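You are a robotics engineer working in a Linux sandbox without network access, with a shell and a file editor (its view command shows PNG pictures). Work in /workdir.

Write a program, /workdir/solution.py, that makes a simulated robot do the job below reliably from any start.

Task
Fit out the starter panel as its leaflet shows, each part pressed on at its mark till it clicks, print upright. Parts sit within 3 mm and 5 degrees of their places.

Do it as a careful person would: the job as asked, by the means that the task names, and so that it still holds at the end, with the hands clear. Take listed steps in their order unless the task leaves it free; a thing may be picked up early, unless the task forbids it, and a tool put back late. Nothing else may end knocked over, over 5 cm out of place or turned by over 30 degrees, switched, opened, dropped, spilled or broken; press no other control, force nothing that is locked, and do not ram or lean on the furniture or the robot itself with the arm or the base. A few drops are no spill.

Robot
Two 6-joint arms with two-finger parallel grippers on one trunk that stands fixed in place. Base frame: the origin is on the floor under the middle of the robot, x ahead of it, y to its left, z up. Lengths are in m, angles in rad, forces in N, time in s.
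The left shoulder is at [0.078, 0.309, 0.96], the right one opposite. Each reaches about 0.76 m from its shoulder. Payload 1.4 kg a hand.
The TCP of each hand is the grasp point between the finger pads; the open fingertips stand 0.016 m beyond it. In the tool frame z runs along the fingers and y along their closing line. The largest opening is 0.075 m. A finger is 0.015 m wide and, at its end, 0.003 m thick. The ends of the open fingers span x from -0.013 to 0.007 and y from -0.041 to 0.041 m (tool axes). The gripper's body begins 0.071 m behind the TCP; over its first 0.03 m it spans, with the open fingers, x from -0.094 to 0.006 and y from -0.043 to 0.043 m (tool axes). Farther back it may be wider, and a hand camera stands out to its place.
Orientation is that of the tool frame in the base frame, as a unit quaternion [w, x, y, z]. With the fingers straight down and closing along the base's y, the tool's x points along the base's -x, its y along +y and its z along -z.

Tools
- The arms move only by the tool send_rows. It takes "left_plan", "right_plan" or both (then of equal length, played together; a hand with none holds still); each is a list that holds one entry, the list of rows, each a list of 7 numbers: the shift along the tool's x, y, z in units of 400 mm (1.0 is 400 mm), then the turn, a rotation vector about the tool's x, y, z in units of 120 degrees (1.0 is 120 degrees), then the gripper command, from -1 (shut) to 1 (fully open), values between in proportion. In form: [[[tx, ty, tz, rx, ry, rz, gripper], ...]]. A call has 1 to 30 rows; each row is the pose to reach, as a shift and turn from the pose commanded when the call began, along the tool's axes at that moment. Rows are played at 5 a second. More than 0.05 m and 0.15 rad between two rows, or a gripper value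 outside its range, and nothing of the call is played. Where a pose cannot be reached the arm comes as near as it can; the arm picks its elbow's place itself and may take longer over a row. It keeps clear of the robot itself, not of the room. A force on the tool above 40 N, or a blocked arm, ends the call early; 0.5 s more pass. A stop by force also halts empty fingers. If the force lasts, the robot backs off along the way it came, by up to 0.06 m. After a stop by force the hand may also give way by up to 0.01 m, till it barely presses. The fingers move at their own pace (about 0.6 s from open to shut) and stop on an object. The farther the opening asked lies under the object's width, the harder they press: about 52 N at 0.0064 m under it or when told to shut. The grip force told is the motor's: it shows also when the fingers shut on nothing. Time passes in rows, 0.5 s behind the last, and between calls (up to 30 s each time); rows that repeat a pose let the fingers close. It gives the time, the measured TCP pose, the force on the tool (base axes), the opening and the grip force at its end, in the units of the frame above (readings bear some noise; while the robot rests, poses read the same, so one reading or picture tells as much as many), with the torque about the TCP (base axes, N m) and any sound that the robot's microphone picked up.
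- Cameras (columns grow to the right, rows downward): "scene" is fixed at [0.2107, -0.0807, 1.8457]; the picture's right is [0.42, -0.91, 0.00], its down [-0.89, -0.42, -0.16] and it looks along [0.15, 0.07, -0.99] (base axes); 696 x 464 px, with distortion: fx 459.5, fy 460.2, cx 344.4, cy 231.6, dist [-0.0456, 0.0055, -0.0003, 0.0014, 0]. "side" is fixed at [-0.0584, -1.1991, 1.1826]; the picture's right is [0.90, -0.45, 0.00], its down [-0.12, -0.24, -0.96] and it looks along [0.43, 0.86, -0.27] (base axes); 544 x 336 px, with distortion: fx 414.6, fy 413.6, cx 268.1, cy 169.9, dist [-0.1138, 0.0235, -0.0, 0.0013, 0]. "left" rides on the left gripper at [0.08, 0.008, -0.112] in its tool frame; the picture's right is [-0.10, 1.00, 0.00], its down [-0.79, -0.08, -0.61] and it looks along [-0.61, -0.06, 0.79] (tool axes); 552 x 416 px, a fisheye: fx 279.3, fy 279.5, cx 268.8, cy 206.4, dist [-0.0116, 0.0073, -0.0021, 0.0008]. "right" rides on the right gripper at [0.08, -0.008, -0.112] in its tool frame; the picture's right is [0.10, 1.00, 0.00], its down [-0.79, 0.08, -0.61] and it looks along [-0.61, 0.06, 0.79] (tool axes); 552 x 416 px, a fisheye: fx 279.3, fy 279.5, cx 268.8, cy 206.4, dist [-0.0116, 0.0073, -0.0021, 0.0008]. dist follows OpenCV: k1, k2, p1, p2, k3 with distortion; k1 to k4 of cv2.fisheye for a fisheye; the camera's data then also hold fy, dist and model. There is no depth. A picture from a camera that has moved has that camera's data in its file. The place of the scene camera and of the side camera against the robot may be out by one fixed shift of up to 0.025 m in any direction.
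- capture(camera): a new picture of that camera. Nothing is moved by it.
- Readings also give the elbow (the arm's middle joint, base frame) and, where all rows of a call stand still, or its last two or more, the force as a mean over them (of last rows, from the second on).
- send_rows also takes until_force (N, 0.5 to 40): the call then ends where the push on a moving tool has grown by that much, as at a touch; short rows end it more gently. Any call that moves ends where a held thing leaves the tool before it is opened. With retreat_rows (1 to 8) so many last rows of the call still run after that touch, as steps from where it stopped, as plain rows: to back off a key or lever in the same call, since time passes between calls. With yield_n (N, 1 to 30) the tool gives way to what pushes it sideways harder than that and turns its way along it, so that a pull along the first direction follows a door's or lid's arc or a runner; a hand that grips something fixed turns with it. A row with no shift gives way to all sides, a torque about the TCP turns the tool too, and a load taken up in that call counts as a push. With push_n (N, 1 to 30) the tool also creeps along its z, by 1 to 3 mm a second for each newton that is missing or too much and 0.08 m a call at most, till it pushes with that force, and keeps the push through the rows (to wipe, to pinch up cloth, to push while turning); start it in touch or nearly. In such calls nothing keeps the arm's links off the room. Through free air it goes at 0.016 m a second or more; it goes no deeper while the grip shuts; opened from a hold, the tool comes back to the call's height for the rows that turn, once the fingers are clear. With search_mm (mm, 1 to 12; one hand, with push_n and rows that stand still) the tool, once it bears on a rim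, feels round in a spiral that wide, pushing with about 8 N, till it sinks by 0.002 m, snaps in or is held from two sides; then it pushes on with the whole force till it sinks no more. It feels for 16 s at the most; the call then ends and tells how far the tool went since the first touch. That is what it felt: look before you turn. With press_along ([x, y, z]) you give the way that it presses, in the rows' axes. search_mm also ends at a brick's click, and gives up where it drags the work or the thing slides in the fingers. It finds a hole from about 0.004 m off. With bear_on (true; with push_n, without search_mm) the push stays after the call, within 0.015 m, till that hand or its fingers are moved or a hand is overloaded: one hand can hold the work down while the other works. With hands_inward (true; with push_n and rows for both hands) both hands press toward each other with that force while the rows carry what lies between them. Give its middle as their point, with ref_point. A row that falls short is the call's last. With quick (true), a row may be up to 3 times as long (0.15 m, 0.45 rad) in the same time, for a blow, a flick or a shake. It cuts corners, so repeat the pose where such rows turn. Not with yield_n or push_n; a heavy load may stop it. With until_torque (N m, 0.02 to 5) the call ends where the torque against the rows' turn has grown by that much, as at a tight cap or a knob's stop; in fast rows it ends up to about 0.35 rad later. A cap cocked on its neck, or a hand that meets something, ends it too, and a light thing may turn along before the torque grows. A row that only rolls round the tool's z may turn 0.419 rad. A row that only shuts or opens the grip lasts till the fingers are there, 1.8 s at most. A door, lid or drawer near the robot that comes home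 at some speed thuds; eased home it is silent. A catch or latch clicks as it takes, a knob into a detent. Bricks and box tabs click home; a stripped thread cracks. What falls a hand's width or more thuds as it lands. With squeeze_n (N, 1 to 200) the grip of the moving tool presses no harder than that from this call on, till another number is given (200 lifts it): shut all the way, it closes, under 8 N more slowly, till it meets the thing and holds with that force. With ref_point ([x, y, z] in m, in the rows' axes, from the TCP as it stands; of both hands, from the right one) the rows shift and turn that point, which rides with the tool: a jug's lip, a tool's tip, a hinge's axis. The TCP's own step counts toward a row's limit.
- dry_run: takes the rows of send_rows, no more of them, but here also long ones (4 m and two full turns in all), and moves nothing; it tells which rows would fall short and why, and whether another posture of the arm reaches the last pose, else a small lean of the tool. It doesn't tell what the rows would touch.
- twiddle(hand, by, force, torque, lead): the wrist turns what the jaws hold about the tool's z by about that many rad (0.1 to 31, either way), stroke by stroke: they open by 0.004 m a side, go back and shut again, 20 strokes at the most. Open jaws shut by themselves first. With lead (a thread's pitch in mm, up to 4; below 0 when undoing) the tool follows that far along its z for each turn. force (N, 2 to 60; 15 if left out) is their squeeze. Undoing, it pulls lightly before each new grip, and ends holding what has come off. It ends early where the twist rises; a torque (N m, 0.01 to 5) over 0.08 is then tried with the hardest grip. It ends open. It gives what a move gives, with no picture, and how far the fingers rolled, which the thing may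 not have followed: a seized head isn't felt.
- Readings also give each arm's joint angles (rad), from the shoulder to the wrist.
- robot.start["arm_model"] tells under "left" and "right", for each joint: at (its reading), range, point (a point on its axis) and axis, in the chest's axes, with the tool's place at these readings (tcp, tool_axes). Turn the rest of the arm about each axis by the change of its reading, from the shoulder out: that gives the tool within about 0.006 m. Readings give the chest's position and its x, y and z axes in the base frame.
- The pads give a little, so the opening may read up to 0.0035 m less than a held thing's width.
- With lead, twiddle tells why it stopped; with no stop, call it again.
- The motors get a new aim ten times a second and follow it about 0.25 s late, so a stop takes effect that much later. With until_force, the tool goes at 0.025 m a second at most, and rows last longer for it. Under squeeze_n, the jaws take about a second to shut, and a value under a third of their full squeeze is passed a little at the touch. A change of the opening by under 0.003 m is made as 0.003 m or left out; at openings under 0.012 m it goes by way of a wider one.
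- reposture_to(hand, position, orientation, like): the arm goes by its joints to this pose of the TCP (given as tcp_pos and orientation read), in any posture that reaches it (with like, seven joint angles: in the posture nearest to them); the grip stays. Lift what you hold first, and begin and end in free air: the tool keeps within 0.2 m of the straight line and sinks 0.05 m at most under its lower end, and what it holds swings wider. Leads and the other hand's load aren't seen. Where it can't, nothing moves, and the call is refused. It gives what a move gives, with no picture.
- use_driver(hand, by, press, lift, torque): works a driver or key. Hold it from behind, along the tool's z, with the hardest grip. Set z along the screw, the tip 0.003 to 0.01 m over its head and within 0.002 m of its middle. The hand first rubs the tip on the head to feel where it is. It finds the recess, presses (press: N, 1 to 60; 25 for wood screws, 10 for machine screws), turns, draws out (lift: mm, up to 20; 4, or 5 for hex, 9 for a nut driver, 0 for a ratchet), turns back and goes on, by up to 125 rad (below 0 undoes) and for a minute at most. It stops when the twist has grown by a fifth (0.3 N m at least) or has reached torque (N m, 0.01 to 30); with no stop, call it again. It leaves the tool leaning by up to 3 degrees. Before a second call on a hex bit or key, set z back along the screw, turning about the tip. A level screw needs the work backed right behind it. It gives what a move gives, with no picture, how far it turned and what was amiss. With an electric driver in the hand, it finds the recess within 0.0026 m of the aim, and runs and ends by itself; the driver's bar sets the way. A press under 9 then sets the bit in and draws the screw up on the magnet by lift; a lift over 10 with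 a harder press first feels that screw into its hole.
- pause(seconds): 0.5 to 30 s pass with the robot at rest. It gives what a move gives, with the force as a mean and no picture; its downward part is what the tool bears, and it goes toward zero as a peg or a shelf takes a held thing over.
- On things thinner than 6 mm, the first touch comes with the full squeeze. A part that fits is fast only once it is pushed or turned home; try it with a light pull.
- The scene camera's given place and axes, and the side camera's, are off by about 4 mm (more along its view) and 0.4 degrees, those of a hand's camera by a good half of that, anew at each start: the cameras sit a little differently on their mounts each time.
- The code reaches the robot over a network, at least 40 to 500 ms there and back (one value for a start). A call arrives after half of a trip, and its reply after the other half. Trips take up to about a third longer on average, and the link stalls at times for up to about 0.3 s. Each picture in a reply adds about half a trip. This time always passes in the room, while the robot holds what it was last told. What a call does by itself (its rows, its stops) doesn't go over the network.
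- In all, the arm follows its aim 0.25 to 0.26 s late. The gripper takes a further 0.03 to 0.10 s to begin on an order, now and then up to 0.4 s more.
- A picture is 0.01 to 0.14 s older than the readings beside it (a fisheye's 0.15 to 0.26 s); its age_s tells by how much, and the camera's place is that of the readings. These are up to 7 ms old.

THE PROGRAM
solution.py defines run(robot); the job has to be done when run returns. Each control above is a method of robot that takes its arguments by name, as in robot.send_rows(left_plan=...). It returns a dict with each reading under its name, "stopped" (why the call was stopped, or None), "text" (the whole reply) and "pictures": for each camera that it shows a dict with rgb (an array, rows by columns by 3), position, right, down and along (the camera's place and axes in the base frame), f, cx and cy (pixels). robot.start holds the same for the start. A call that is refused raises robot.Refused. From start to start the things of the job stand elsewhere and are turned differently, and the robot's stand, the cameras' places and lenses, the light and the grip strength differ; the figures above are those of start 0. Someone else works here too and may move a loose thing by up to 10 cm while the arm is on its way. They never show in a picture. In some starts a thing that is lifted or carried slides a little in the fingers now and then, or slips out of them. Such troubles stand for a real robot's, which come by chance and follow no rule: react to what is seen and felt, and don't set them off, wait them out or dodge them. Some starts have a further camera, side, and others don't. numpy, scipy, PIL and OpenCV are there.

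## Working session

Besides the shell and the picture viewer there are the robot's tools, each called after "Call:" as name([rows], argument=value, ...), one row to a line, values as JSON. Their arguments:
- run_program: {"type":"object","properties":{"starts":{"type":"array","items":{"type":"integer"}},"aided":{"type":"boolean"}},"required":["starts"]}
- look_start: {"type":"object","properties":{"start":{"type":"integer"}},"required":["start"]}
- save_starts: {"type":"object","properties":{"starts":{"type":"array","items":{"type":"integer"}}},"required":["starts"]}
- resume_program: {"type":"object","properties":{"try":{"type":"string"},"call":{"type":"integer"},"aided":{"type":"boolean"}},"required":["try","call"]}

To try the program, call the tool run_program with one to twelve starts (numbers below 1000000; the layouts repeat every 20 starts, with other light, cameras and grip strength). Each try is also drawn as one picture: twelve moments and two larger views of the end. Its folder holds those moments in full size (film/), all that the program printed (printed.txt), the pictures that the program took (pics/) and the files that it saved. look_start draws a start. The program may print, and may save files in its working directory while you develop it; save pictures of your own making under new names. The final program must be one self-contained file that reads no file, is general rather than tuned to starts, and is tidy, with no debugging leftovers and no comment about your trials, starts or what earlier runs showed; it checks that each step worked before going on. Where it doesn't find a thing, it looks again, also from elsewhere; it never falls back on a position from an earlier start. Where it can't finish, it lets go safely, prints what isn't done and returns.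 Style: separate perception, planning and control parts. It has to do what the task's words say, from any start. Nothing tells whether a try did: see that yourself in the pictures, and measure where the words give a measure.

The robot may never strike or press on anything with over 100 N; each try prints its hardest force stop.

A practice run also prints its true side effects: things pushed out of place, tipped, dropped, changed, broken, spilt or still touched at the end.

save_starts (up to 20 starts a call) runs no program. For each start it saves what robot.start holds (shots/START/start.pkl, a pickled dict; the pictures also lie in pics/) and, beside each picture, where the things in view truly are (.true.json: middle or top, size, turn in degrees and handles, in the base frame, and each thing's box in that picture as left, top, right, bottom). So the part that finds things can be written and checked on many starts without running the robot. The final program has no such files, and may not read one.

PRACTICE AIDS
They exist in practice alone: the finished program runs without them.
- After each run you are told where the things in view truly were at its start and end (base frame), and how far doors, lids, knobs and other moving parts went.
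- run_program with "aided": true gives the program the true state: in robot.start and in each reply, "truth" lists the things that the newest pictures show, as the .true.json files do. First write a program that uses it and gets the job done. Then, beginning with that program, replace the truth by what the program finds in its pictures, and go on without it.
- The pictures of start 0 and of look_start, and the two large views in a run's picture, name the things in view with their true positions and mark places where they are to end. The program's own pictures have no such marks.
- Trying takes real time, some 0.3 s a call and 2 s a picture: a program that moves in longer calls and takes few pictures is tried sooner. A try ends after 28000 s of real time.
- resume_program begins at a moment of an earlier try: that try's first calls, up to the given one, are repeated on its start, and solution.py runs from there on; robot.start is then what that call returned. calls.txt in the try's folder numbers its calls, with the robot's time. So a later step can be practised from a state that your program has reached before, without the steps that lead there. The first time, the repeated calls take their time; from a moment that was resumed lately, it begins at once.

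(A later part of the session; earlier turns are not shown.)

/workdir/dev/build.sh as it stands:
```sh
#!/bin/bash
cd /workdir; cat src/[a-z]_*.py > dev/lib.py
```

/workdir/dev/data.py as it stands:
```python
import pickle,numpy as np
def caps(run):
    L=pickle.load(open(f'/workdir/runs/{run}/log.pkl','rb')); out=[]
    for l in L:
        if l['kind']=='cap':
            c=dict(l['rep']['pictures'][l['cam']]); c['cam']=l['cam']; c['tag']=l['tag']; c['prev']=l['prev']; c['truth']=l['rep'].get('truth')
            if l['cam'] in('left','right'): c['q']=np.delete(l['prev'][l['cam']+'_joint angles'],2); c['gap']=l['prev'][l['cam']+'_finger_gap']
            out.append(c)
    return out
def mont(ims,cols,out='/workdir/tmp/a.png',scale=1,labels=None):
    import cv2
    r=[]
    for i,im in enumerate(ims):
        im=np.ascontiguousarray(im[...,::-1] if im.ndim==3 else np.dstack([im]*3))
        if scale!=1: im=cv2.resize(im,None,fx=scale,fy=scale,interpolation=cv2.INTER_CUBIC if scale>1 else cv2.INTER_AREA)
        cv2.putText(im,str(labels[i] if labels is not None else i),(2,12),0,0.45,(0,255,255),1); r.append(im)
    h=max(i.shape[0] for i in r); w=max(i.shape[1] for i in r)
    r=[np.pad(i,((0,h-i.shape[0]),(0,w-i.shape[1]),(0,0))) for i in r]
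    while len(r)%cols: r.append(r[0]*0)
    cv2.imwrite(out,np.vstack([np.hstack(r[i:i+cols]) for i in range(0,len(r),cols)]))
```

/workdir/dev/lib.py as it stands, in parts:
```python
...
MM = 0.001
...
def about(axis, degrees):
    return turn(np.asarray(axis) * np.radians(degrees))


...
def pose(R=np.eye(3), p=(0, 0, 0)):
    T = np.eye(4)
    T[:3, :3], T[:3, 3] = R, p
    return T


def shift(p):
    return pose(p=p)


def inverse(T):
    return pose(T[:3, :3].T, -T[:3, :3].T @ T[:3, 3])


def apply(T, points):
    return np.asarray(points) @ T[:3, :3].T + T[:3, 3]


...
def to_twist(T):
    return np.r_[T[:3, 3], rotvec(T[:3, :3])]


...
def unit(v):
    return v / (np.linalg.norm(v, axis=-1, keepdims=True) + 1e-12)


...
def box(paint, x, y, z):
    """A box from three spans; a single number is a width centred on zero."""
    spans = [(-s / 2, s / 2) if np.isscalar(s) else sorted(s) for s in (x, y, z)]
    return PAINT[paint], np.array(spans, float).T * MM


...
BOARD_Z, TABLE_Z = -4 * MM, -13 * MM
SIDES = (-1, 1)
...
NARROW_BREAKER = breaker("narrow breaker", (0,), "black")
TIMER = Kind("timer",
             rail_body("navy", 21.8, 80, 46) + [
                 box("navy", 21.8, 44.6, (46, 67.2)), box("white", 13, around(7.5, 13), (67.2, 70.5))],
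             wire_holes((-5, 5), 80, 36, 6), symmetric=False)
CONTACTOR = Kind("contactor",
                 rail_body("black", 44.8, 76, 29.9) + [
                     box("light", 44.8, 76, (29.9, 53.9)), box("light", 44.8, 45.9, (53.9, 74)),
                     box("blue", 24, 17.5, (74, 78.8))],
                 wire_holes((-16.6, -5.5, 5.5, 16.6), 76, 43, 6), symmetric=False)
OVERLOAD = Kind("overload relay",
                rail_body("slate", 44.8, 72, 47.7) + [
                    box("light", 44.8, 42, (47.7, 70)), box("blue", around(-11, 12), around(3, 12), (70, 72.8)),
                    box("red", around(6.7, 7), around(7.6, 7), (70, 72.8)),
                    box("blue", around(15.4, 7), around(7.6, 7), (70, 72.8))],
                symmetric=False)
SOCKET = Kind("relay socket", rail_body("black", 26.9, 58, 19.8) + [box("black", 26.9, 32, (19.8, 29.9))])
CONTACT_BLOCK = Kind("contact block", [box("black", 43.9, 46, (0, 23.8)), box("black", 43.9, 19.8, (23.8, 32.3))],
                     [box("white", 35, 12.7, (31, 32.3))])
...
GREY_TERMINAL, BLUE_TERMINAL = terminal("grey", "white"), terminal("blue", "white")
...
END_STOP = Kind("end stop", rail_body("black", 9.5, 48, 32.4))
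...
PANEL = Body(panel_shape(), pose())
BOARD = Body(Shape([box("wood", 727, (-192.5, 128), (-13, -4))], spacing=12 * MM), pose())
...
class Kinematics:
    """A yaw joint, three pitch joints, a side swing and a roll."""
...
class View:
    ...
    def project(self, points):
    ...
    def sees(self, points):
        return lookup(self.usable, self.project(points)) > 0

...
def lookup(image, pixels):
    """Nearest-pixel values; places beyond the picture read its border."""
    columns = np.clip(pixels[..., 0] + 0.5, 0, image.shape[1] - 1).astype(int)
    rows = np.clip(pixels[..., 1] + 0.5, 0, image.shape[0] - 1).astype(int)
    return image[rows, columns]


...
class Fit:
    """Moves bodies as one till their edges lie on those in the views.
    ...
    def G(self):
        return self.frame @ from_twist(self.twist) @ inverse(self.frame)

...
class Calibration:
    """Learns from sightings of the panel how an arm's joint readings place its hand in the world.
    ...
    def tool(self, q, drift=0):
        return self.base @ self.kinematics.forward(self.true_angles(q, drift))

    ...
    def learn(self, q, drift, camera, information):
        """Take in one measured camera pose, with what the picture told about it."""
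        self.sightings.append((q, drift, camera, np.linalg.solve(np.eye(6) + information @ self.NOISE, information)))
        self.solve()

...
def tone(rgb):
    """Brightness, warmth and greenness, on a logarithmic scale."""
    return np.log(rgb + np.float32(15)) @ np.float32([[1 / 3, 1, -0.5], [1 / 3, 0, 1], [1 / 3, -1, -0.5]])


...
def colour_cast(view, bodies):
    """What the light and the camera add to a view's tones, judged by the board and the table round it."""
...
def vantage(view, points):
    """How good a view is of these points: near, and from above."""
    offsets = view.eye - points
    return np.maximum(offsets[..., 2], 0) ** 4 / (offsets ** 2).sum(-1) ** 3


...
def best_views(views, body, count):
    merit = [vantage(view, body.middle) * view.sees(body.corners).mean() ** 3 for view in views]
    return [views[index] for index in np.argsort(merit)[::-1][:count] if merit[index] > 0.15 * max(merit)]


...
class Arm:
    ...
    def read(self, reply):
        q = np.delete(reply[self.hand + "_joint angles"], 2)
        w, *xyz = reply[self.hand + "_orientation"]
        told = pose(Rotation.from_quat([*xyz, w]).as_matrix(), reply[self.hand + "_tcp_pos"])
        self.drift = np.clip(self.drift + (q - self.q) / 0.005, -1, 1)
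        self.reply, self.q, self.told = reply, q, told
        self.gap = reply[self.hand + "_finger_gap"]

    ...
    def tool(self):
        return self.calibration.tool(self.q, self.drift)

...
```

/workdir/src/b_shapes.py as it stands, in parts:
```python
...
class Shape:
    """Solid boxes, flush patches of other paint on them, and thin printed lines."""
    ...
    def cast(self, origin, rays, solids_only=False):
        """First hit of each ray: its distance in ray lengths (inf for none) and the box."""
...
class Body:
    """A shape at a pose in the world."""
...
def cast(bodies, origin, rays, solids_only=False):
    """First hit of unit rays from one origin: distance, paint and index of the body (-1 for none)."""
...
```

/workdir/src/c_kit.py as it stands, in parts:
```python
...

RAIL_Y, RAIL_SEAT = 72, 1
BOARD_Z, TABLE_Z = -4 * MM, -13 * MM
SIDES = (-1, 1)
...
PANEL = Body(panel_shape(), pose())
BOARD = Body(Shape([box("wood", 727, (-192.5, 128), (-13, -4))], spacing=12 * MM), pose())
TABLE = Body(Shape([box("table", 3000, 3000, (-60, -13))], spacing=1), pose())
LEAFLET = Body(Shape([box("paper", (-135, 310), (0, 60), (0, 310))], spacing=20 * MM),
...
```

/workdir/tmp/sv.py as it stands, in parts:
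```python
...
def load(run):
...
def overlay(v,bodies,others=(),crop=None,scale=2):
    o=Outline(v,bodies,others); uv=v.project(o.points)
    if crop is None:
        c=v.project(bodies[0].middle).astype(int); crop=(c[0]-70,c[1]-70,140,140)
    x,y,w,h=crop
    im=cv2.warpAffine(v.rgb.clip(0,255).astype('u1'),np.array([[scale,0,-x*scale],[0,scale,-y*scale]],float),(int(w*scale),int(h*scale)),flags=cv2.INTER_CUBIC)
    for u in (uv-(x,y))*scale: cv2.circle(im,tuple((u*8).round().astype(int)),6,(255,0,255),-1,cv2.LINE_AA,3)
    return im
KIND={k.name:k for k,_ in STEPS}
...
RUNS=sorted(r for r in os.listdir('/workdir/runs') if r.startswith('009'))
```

```bash
cd /workdir && cat >> tmp/sv.py <<'E'
def loadba(run):
    V,tr,L=load(run); d=pickle.load(open(f'/workdir/tmp/ba_{run}.pkl','rb')); B=[]
    for v,T,C in zip(V,d['V'],d['C']): v.T=T; v.C=C
    for n,T in d['B']:
        b=Body(KIND[n].shape,T); b.kind=KIND[n]; B.append(b)
    return V,B,L
def strip(V,p0,du,dv,n,m,w=lambda v,P:vantage(v,P)):
    P=np.array(p0)*MM+np.arange(n)[None,:,None]*np.array(du)*MM+np.arange(m)[:,None,None]*np.array(dv)*MM; S=0;W=1e-9
    for v in V:
        px=v.project(P).astype('f4'); k=(w(v,P)*lookup(v.usable,px))[...,None]; S=S+k*cv2.remap(v.rgb,px,None,cv2.INTER_CUBIC); W=W+k
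    return S/W
E
cat > tmp/d5.py <<'E'
from sv import *
# top edges of the board seen from inside; bottom edges from outside
R={k:[] for k in 'LRFB'}; ims=[]
for run in RUNS:
    V,B,L=loadba(run); o=[]
    for name,p,n in(('L',(-.365,0),(-1,0)),('R',(.365,0),(1,0)),('F',(0,-.194),(0,-1)),('B',(0,.129),(0,1))):
        n=np.r_[n,0.]; t=np.cross(Z,n); rr=[]
        for v in V:
            for s in np.arange(-.34,.35,.02):
                c=np.r_[p,-.008]+s*t
                if name in'LR' and not -.18<c[1]<.12 or name=='B' and abs(c[0])<.12: continue
                P=c+np.arange(-10,12,.25)[:,None]*MM*n
                if not v.sees(P).all() or vantage(v,c)<4 or np.isfinite(cast(B,v.eye,unit(P[::20]-v.eye))[0]).any(): continue
                rgb=cv2.remap(v.rgb,v.project(P[None]+np.arange(-4,5)[:,None,None]*MM*t).astype('f4'),None,1).mean(0); w=tone(rgb)[:,1]; a,b=w[:12].mean(),w[-12:].mean()
                if a-b<.3: continue
                k=np.flatnonzero(w>(a+b)/2).max(); rr.append((P[k]@n*1000+.12,(v.eye-c)@n/(v.eye-c)[2],s))
        rr=np.array(rr); R[name].append(rr); i=rr[:,1]<0; o.append('%s %.1f'%(name,np.median(rr[i,0])))
    print(run,*o)
for k in R:
    r=np.vstack(R[k]); print(k,[(a,round(np.median(r[abs(r[:,1]-a)<.05,0]),1)) for a in np.arange(-.6,.61,.1).round(1).tolist() if (abs(r[:,1]-a)<.05).sum()>5].__repr__().replace('np.float64',''))
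V,B,L=loadba(RUNS[4])
mont([strip(V,(-400,200,-8),(.5,0,0),(0,-.5,0),1600,860).clip(0,255).astype('u1')],1)
E
python tmp/d5.py
```

```text
009_start20 L 370.5 R 370.1 F 194.9 B 135.1
009_start21 L 370.6 R 370.1 F 194.9 B 134.7
009_start22 L 370.6 R 370.1 F 195.1 B 135.1
009_start23 L 370.6 R 370.2 F 194.9 B 134.9
009_start25 L 370.5 R 370.4 F 195.1 B 134.9
009_start27 L 370.7 R 370.6 F 194.9 B 134.9
009_start30 L 370.7 R 369.9 F 195.1 B 135.1
009_start32 L 370.0 R 369.9 F 194.9 B 134.9
009_start34 L 370.4 R 370.1 F 194.9 B 134.9
009_start37 L 370.6 R 369.9 F 195.1 B 135.1
L [(-0.6, (370.1)), (-0.5, (370.4)), (-0.4, (370.1)), (-0.3, (370.6)), (-0.2, (370.6)), (-0.1, (370.6)), (-0.0, (371.1)), (0.1, (371.4)), (0.2, (371.0))]
R [(-0.6, (369.9)), (-0.5, (370.1)), (-0.4, (369.6)), (-0.3, (370.1)), (-0.2, (370.2)), (-0.1, (370.4)), (-0.0, (370.6)), (0.1, (370.6)), (0.2, (371.1))]
F [(-0.6, (194.9)), (-0.5, (194.9)), (-0.4, (194.9)), (-0.3, (194.9)), (-0.2, (195.1)), (-0.1, (195.1))]
B [(-0.6, (134.9)), (-0.5, (134.9)), (-0.4, (134.9)), (-0.3, (134.9)), (-0.2, (135.1)), (-0.1, (135.4)), (-0.0, (135.4)), (0.1, (135.6))]
```

View /workdir/tmp/a.png

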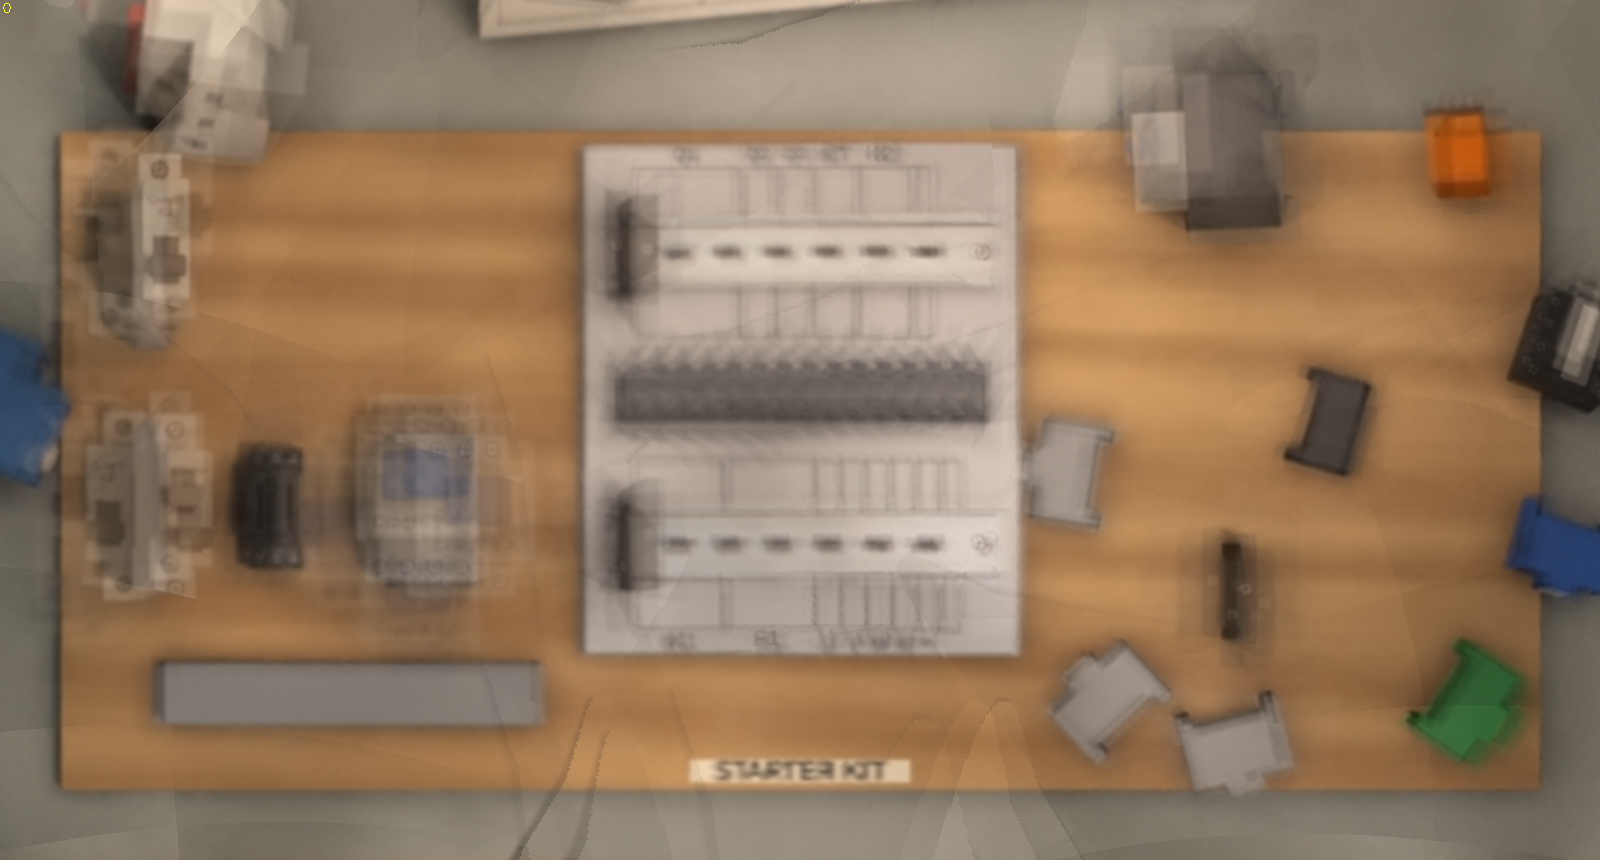

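```bash
cd /workdir && python - <<'E'
s=open('src/c_kit.py').read()
s=s.replace("RAIL_Y, RAIL_SEAT = 72, 1\n","RAIL_Y, RAIL_SEAT = 72, 0.4\n").replace("-4 * MM, -13 * MM","-7.8 * MM, -16.8 * MM")
s=s.replace('BOARD = Body(Shape([box("wood", 727, (-192.5, 128), (-13, -4))], spacing=12 * MM), pose())','BOARD = Body(Shape([box("wood", 740, (-195, 135), (-16.8, -7.8))], spacing=12 * MM), pose())').replace("(-60, -13)","(-60, -16.8)")
open('src/c_kit.py','w').write(s)
E
bash dev/build.sh; cat > tmp/d6.py <<'E'
from sv import *
ims=[]
for run in RUNS:
    V,B,L=loadba(run); sh=Shape([box('paper',420,(0,2),(0,297))],spacing=.012); best=(0,)
    b=Body(sh,pose(about(X,-30),(.05,.2,TABLE_Z))); vs=sorted(V,key=lambda v:-v.sees(apply(b.T,sh.edge_points)).mean())[:8]; t=time.time()
    for x in(-.06,0,.06,.12):
      for y in (.18,.23):
        b=Body(sh,pose(about(X,-30),(x,y,TABLE_Z)))
        for sg in(1,.3):
            f=Fit(vs,[b],[TABLE],shift(b.T[:3,3]),np.array([.02,.015,.003,.05,.005,.06])*sg); b.T=f.G@b.T
        if f.match>best[0]: best=(f.match,b.T)
    T=best[1]; print(run,'%.2f'%best[0],T[:3,3]*1000,Rotation.from_matrix(T[:3,:3]).as_euler('xyz',degrees=True),'%.1fs'%(time.time()-t))
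    ims.append(overlay(vs[0],[Body(sh,T)],[],(0,0,552,416),.6))
mont(ims,5)
E
python tmp/d6.py
```

```text
009_start20 0.84 [ 84.   167.87 -10.46] [-29.9   -0.08  -0.52] 1.2s
009_start21 0.89 [ 32.18 221.1  -10.64] [-29.9   -0.12  -2.48] 1.1s
009_start22 0.78 [ -0.04 218.63 -10.34] [-29.51   0.11   0.08] 1.2s
009_start23 0.80 [100.23 200.9  -10.85] [-28.57   0.01   6.1 ] 1.2s
009_start25 0.83 [ 50.12 202.34 -10.62] [-29.92   0.1    5.52] 1.1s
009_start27 0.78 [ 14.38 214.79 -10.19] [-29.69   0.07 -11.96] 1.1s
009_start30 0.80 [ -0.21 218.63 -10.82] [-29.67  -0.07  -0.06] 1.1s
009_start32 0.84 [ 39.88 185.39 -10.4 ] [-29.76  -0.11   3.17] 1.2s
009_start34 0.86 [ -0.02 218.58 -11.06] [-29.37  -0.01   0.  ] 1.2s
009_start37 0.79 [ -0.1  218.74 -10.75] [-29.62   0.12   0.08] 1.2s
```

View /workdir/tmp/a.png

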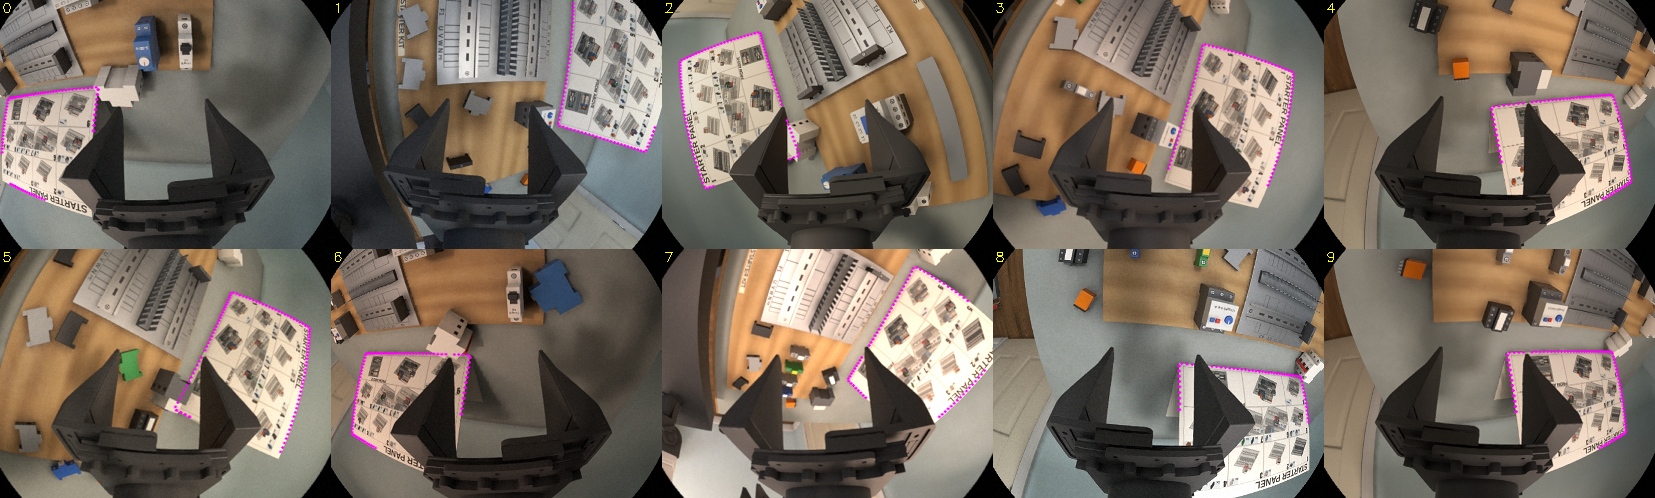

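```bash
cd /workdir && cat > tmp/d7.py <<'E'
from sv import *
D=[loadba(r)[:2] for r in RUNS[:7]]
for V,B in D:
    for v in V: v.rgb*=np.exp(-colour_cast(v,B+[PANEL,BOARD,TABLE])[0])
ims=[]
for kind,z in((CONTACTOR,74),(NARROW_BREAKER,67.2),(TIMER,67.2),(OVERLOAD,70),(SOCKET,29.9),(CONTACT_BLOCK,32.3),(END_STOP,32.4),(GREY_TERMINAL,42)):
    A=[]
    for V,B in D:
        for b in B:
            if b.kind is kind and b.T[2,2]>.99:
                T=b.T if b.T[1,1]>0 else b.T@pose(about(Z,180)); P=apply(T,np.dstack(np.meshgrid(np.arange(-25,25,.125),np.arange(35,-35,-.125),[z]))*MM)
                for v in best_views(V,b,3):
                    if v.sees(b.corners).all(): A.append(cv2.remap(v.rgb,v.project(P).astype('f4'),None,cv2.INTER_CUBIC))
    ims.append(np.mean(A,0).clip(0,255).astype('u1'))
mont(ims,4)
# cover
from scipy.optimize import minimize
def cov(p): return Shape([box('duct',p[0],p[1],(p[2]-1.5,p[2]))]+[box('duct',p[0],(s*(p[1]/2-1.2),s*p[1]/2),(0,p[2]-1.5)) for s in SIDES],spacing=.004)
def sc(p,show=False):
    m=[]
    for V,B in D:
        b=Body(cov(p),shift((-.225,-.145,BOARD_Z))); f=Fit(sorted(V,key=lambda v:-v.sees(b.corners).mean()/np.linalg.norm(v.eye-b.middle))[:8],[b],B+[BOARD,TABLE],b.T,[.001,.001,.0001,.001,.001,.002]); m.append(f.match)
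        if show: print(f.twist*1000)
    return np.mean(m)
p=np.array([190,29,7.])
for k,rng in((2,np.arange(5,10.1,1)),(1,np.arange(27,31.1,.5)),(2,np.arange(6,9.1,.5)),(0,np.arange(188,192.1,1))):
    r=[]
    for x in rng: q=p.copy(); q[k]=x; r.append(sc(q))
    p[k]=rng[np.argmax(r)]; print(k,rng,np.array(r)*100)
sc(p,True)
E
python tmp/d7.py
```

```text
2 [ 5.  6.  7.  8.  9. 10.] [48.19 51.61 56.18 62.01 66.95 69.2 ]
1 [27.  27.5 28.  28.5 29.  29.5 30.  30.5 31. ] [46.25 51.07 57.55 64.72 69.2  69.49 65.78 58.89 53.19]
2 [6.  6.5 7.  7.5 8.  8.5 9. ] [54.98 57.24 59.82 62.55 65.29 67.51 69.11]
0 [188. 189. 190. 191. 192.] [66.44 67.76 69.11 68.5  66.94]
[-0.28 -0.12  0.05 -0.01 -0.07 -0.82]
[-0.27 -0.48  0.03 -0.02 -0.03  0.23]
[-0.4  -0.42  0.04 -0.03 -0.08 -0.16]
[-0.31 -0.92  0.    0.    0.04  0.61]
[-0.11 -0.46  0.07 -0.06  0.04  0.13]
[-0.38 -0.27  0.05 -0.03 -0.08 -0.11]
[ 0.11  0.88 -0.01 -0.01 -0.    0.35]
```

View /workdir/tmp/a.png

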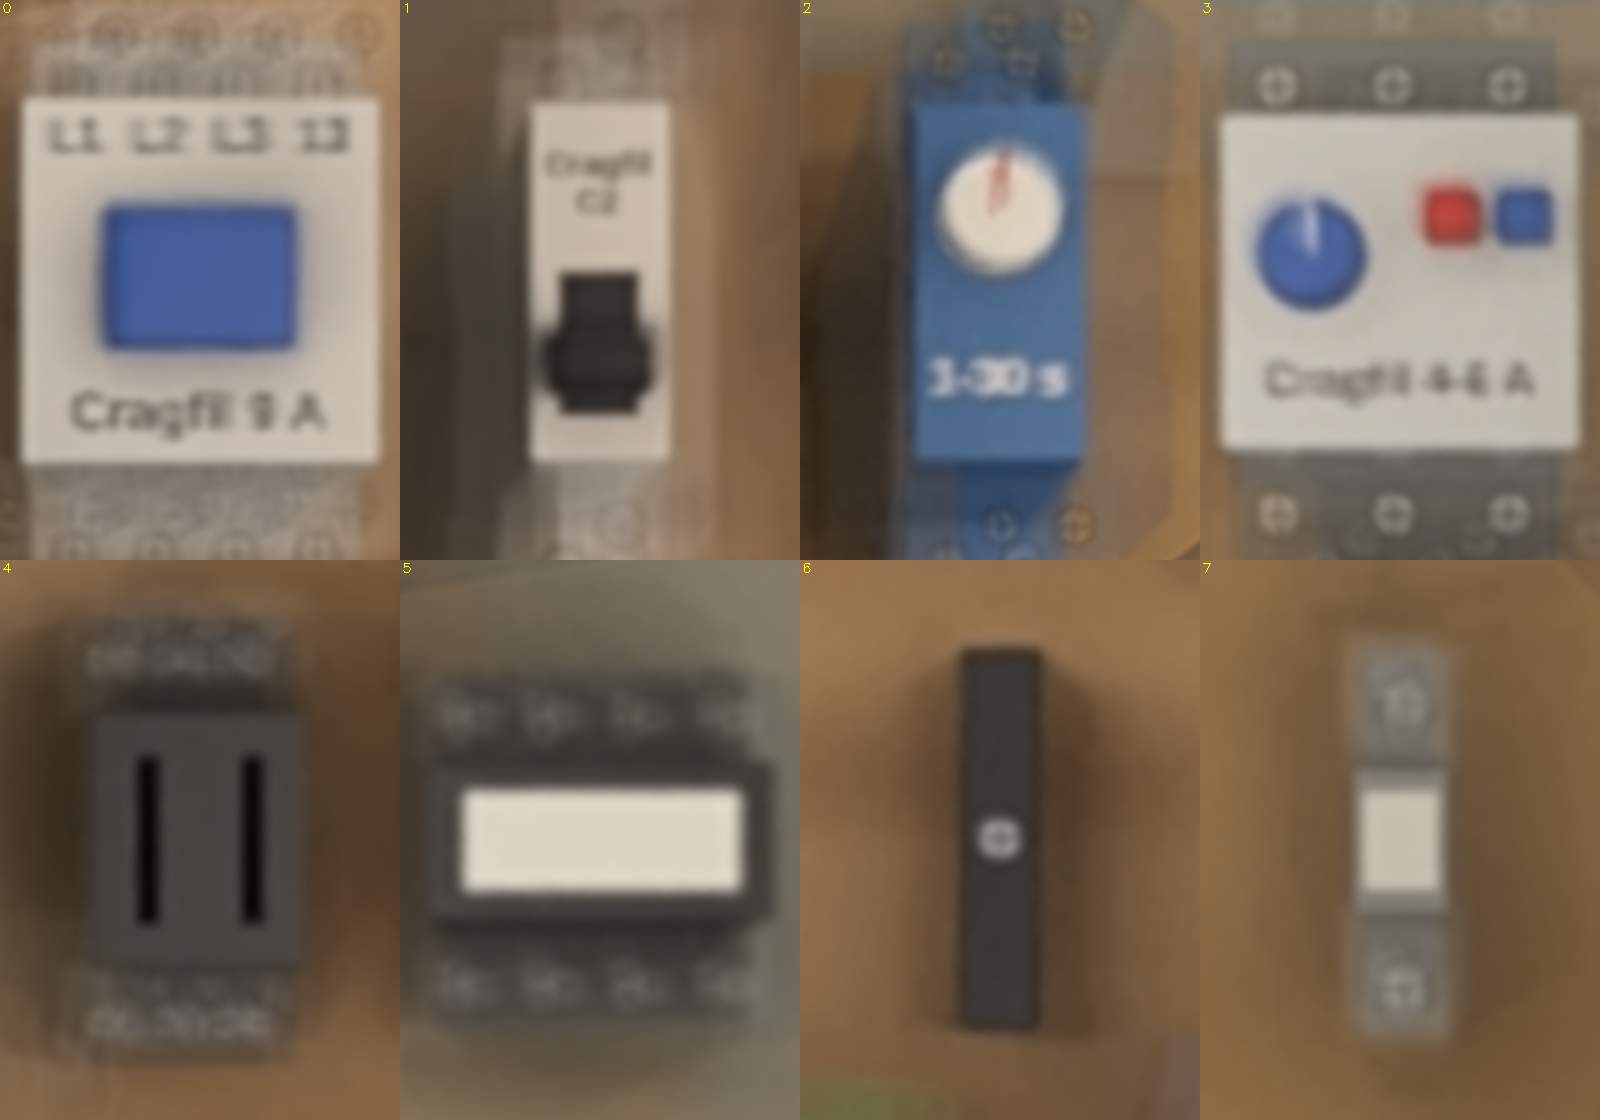

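```bash
cd /workdir && python - <<'E'
s=open('tmp/d7.py').read()
a=s.index('ims=[]'); b=s.index('# cover')
s=s[:a]+s[b:]
s=s.replace("p=np.array([190,29,7.])","p=np.array([190,29.2,10.])").replace("((2,np.arange(5,10.1,1)),(1,np.arange(27,31.1,.5)),(2,np.arange(6,9.1,.5)),(0,np.arange(188,192.1,1)))","((2,np.arange(9,12.1,.5)),)").replace("sc(p,True)\n","")
exec(s.replace('from sv','import sys; sys.path[:0]=["tmp"]\nfrom sv'))
V,B=D[4]
def w(v,P): 
    o=v.eye-P; return np.maximum(-o[...,1],0)**4/(o**2).sum(-1)**3
VV=[v for V,B in D for v in V]
mont([strip(VV,(-100,-12.4,38),(.125,0,0),(0,0,-.125),1600,340,w).clip(0,255).astype('u1'),strip(VV,(-100,20,29.5),(.125,0,0),(0,-.125,0),1600,320).clip(0,255).astype('u1'),strip(VV,(-100,-125.4,10),(.125,0,0),(0,0,-.125),1600,200,w).clip(0,255).astype('u1')],1)
E
cat > tmp/d8.py <<'E'
from sv import *
ALL=[]
for run in RUNS:
    V,B,L=loadba(run)
    for cl in [l for l in L if l['kind']=='calib']:
        h=cl['hand']; c=Calibration(Kinematics(h),cl['first_base'],cl['first_mount']); vs=[v for v in V if v.l['cam']==h]; c.fingertips=cl['fingertips']
        for v in vs: c.learn(v.l['q'],v.l['drift'],v.T,np.linalg.inv(v.C))
        E=np.array([to_twist(inverse(c.tool(v.l['q'],v.l['drift']))@v.T@inverse(c.mount)) for v in vs])*1000
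        s=1 if h=='right' else -1; b=to_twist(inverse(c.base)@pose(about(Z,90)))
        print(run[-2:],h[0],'rms',np.sqrt((E**2).mean(0)).round(1),(b*1000).round(0),(c.values[6:]*1000).round(0).astype(int)); ALL.append(np.r_[b,c.values[6:]]*1000)
print(np.mean(ALL,0).reshape(5,6),np.std(ALL,0).reshape(5,6),sep='\n')
E
python tmp/d8.py | tail -18
```

```text
2 [ 9.   9.5 10.  10.5 11.  11.5 12. ] [68.26 69.52 69.92 69.24 67.51 65.   62.14]
30 l rms [1.4 1.4 0.7 2.5 2.2 2.3] [426. -57. 736.  -2.   7. -11.] [  6   3  -2  57 -18  26  -2  -2   9   1  -1   0   0   0   0   7  -7   0   2   0   0   3   2   0]
30 r rms [0.7 1.3 1.6 8.4 2.6 2.4] [456. -61. 731.  -1.   5. -16.] [  0 -12   7 -47  48 -62   3   1   2  -1   3   2   0   1   0   8   2   0   0   0   0   2   2   2]
32 l rms [0.5 0.9 0.6 3.9 3.4 2.1] [395.  -8. 739.  -4.   6. -14.] [  3  -2 -17  -8 -36  13   1   0   7  -2  -1   2   0   0   0   7   5   0   2   0   0   2   3   3]
32 r rms [0.8 0.9 0.9 3.6 3.9 3.3] [407.  -8. 735.   4.   6. -11.] [ -6 -10  -3 -46  21 -72   1   0   1   2   5  -3   0   1   0   7  -1   0   2   0   0   2   2   3]
34 l rms [0.6 0.7 0.6 3.9 2.8 3.2] [386.  54. 735.  -1.   6.  12.] [-12   0   2  34  19  47  -1   0   5  -3  -3  -2   0   0   0   8   3   0   3   0   0   2   2   3]
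34 r rms [1.1 0.6 0.8 5.3 5.8 3.7] [385.  49. 733.   4.  10.   9.] [ 16   3   4   2  20 -93   0   1   1   0   9  -2   0   0   1   1   6   0   2   0   0   5   2   3]
37 l rms [0.6 0.6 0.5 3.  4.  1.4] [385.  50. 733.   1.   8.  -7.] [ 16   2   3  17  30 -14  -1   0   6  -1   1  -2   0   0   0   9   8   0   3   0   0   2   1   3]
37 r rms [1.1 0.5 0.5 2.2 2.6 2.6] [414.  48. 735.   4.   6. -11.] [-10  -5 -17 -55  -4 -37   2   0   0  -4   2  -3   0   1   0   7   0   0   2   0   0   3   3   3]
[[409.85  14.07 735.01   1.11   6.83  -2.52]
 [ -0.08  -4.89  -0.82  10.47   3.38 -15.17]
 [  0.29   0.26   2.34  -1.01   0.04  -1.1 ]
 [  0.     0.49   0.36   7.32   0.72  -0.  ]
 [  1.87  -0.09  -0.01   2.64   2.03   1.39]]
[[32.27 59.56  2.06  2.79  1.84 11.14]
 [11.9   5.9   7.47 35.59 20.81 42.08]
 [ 1.58  1.04  3.25  2.45  3.94  1.43]
 [ 0.    0.34  0.55  2.47  4.18  0.  ]
 [ 0.65  0.1   0.13  1.02  0.71  1.16]]
```

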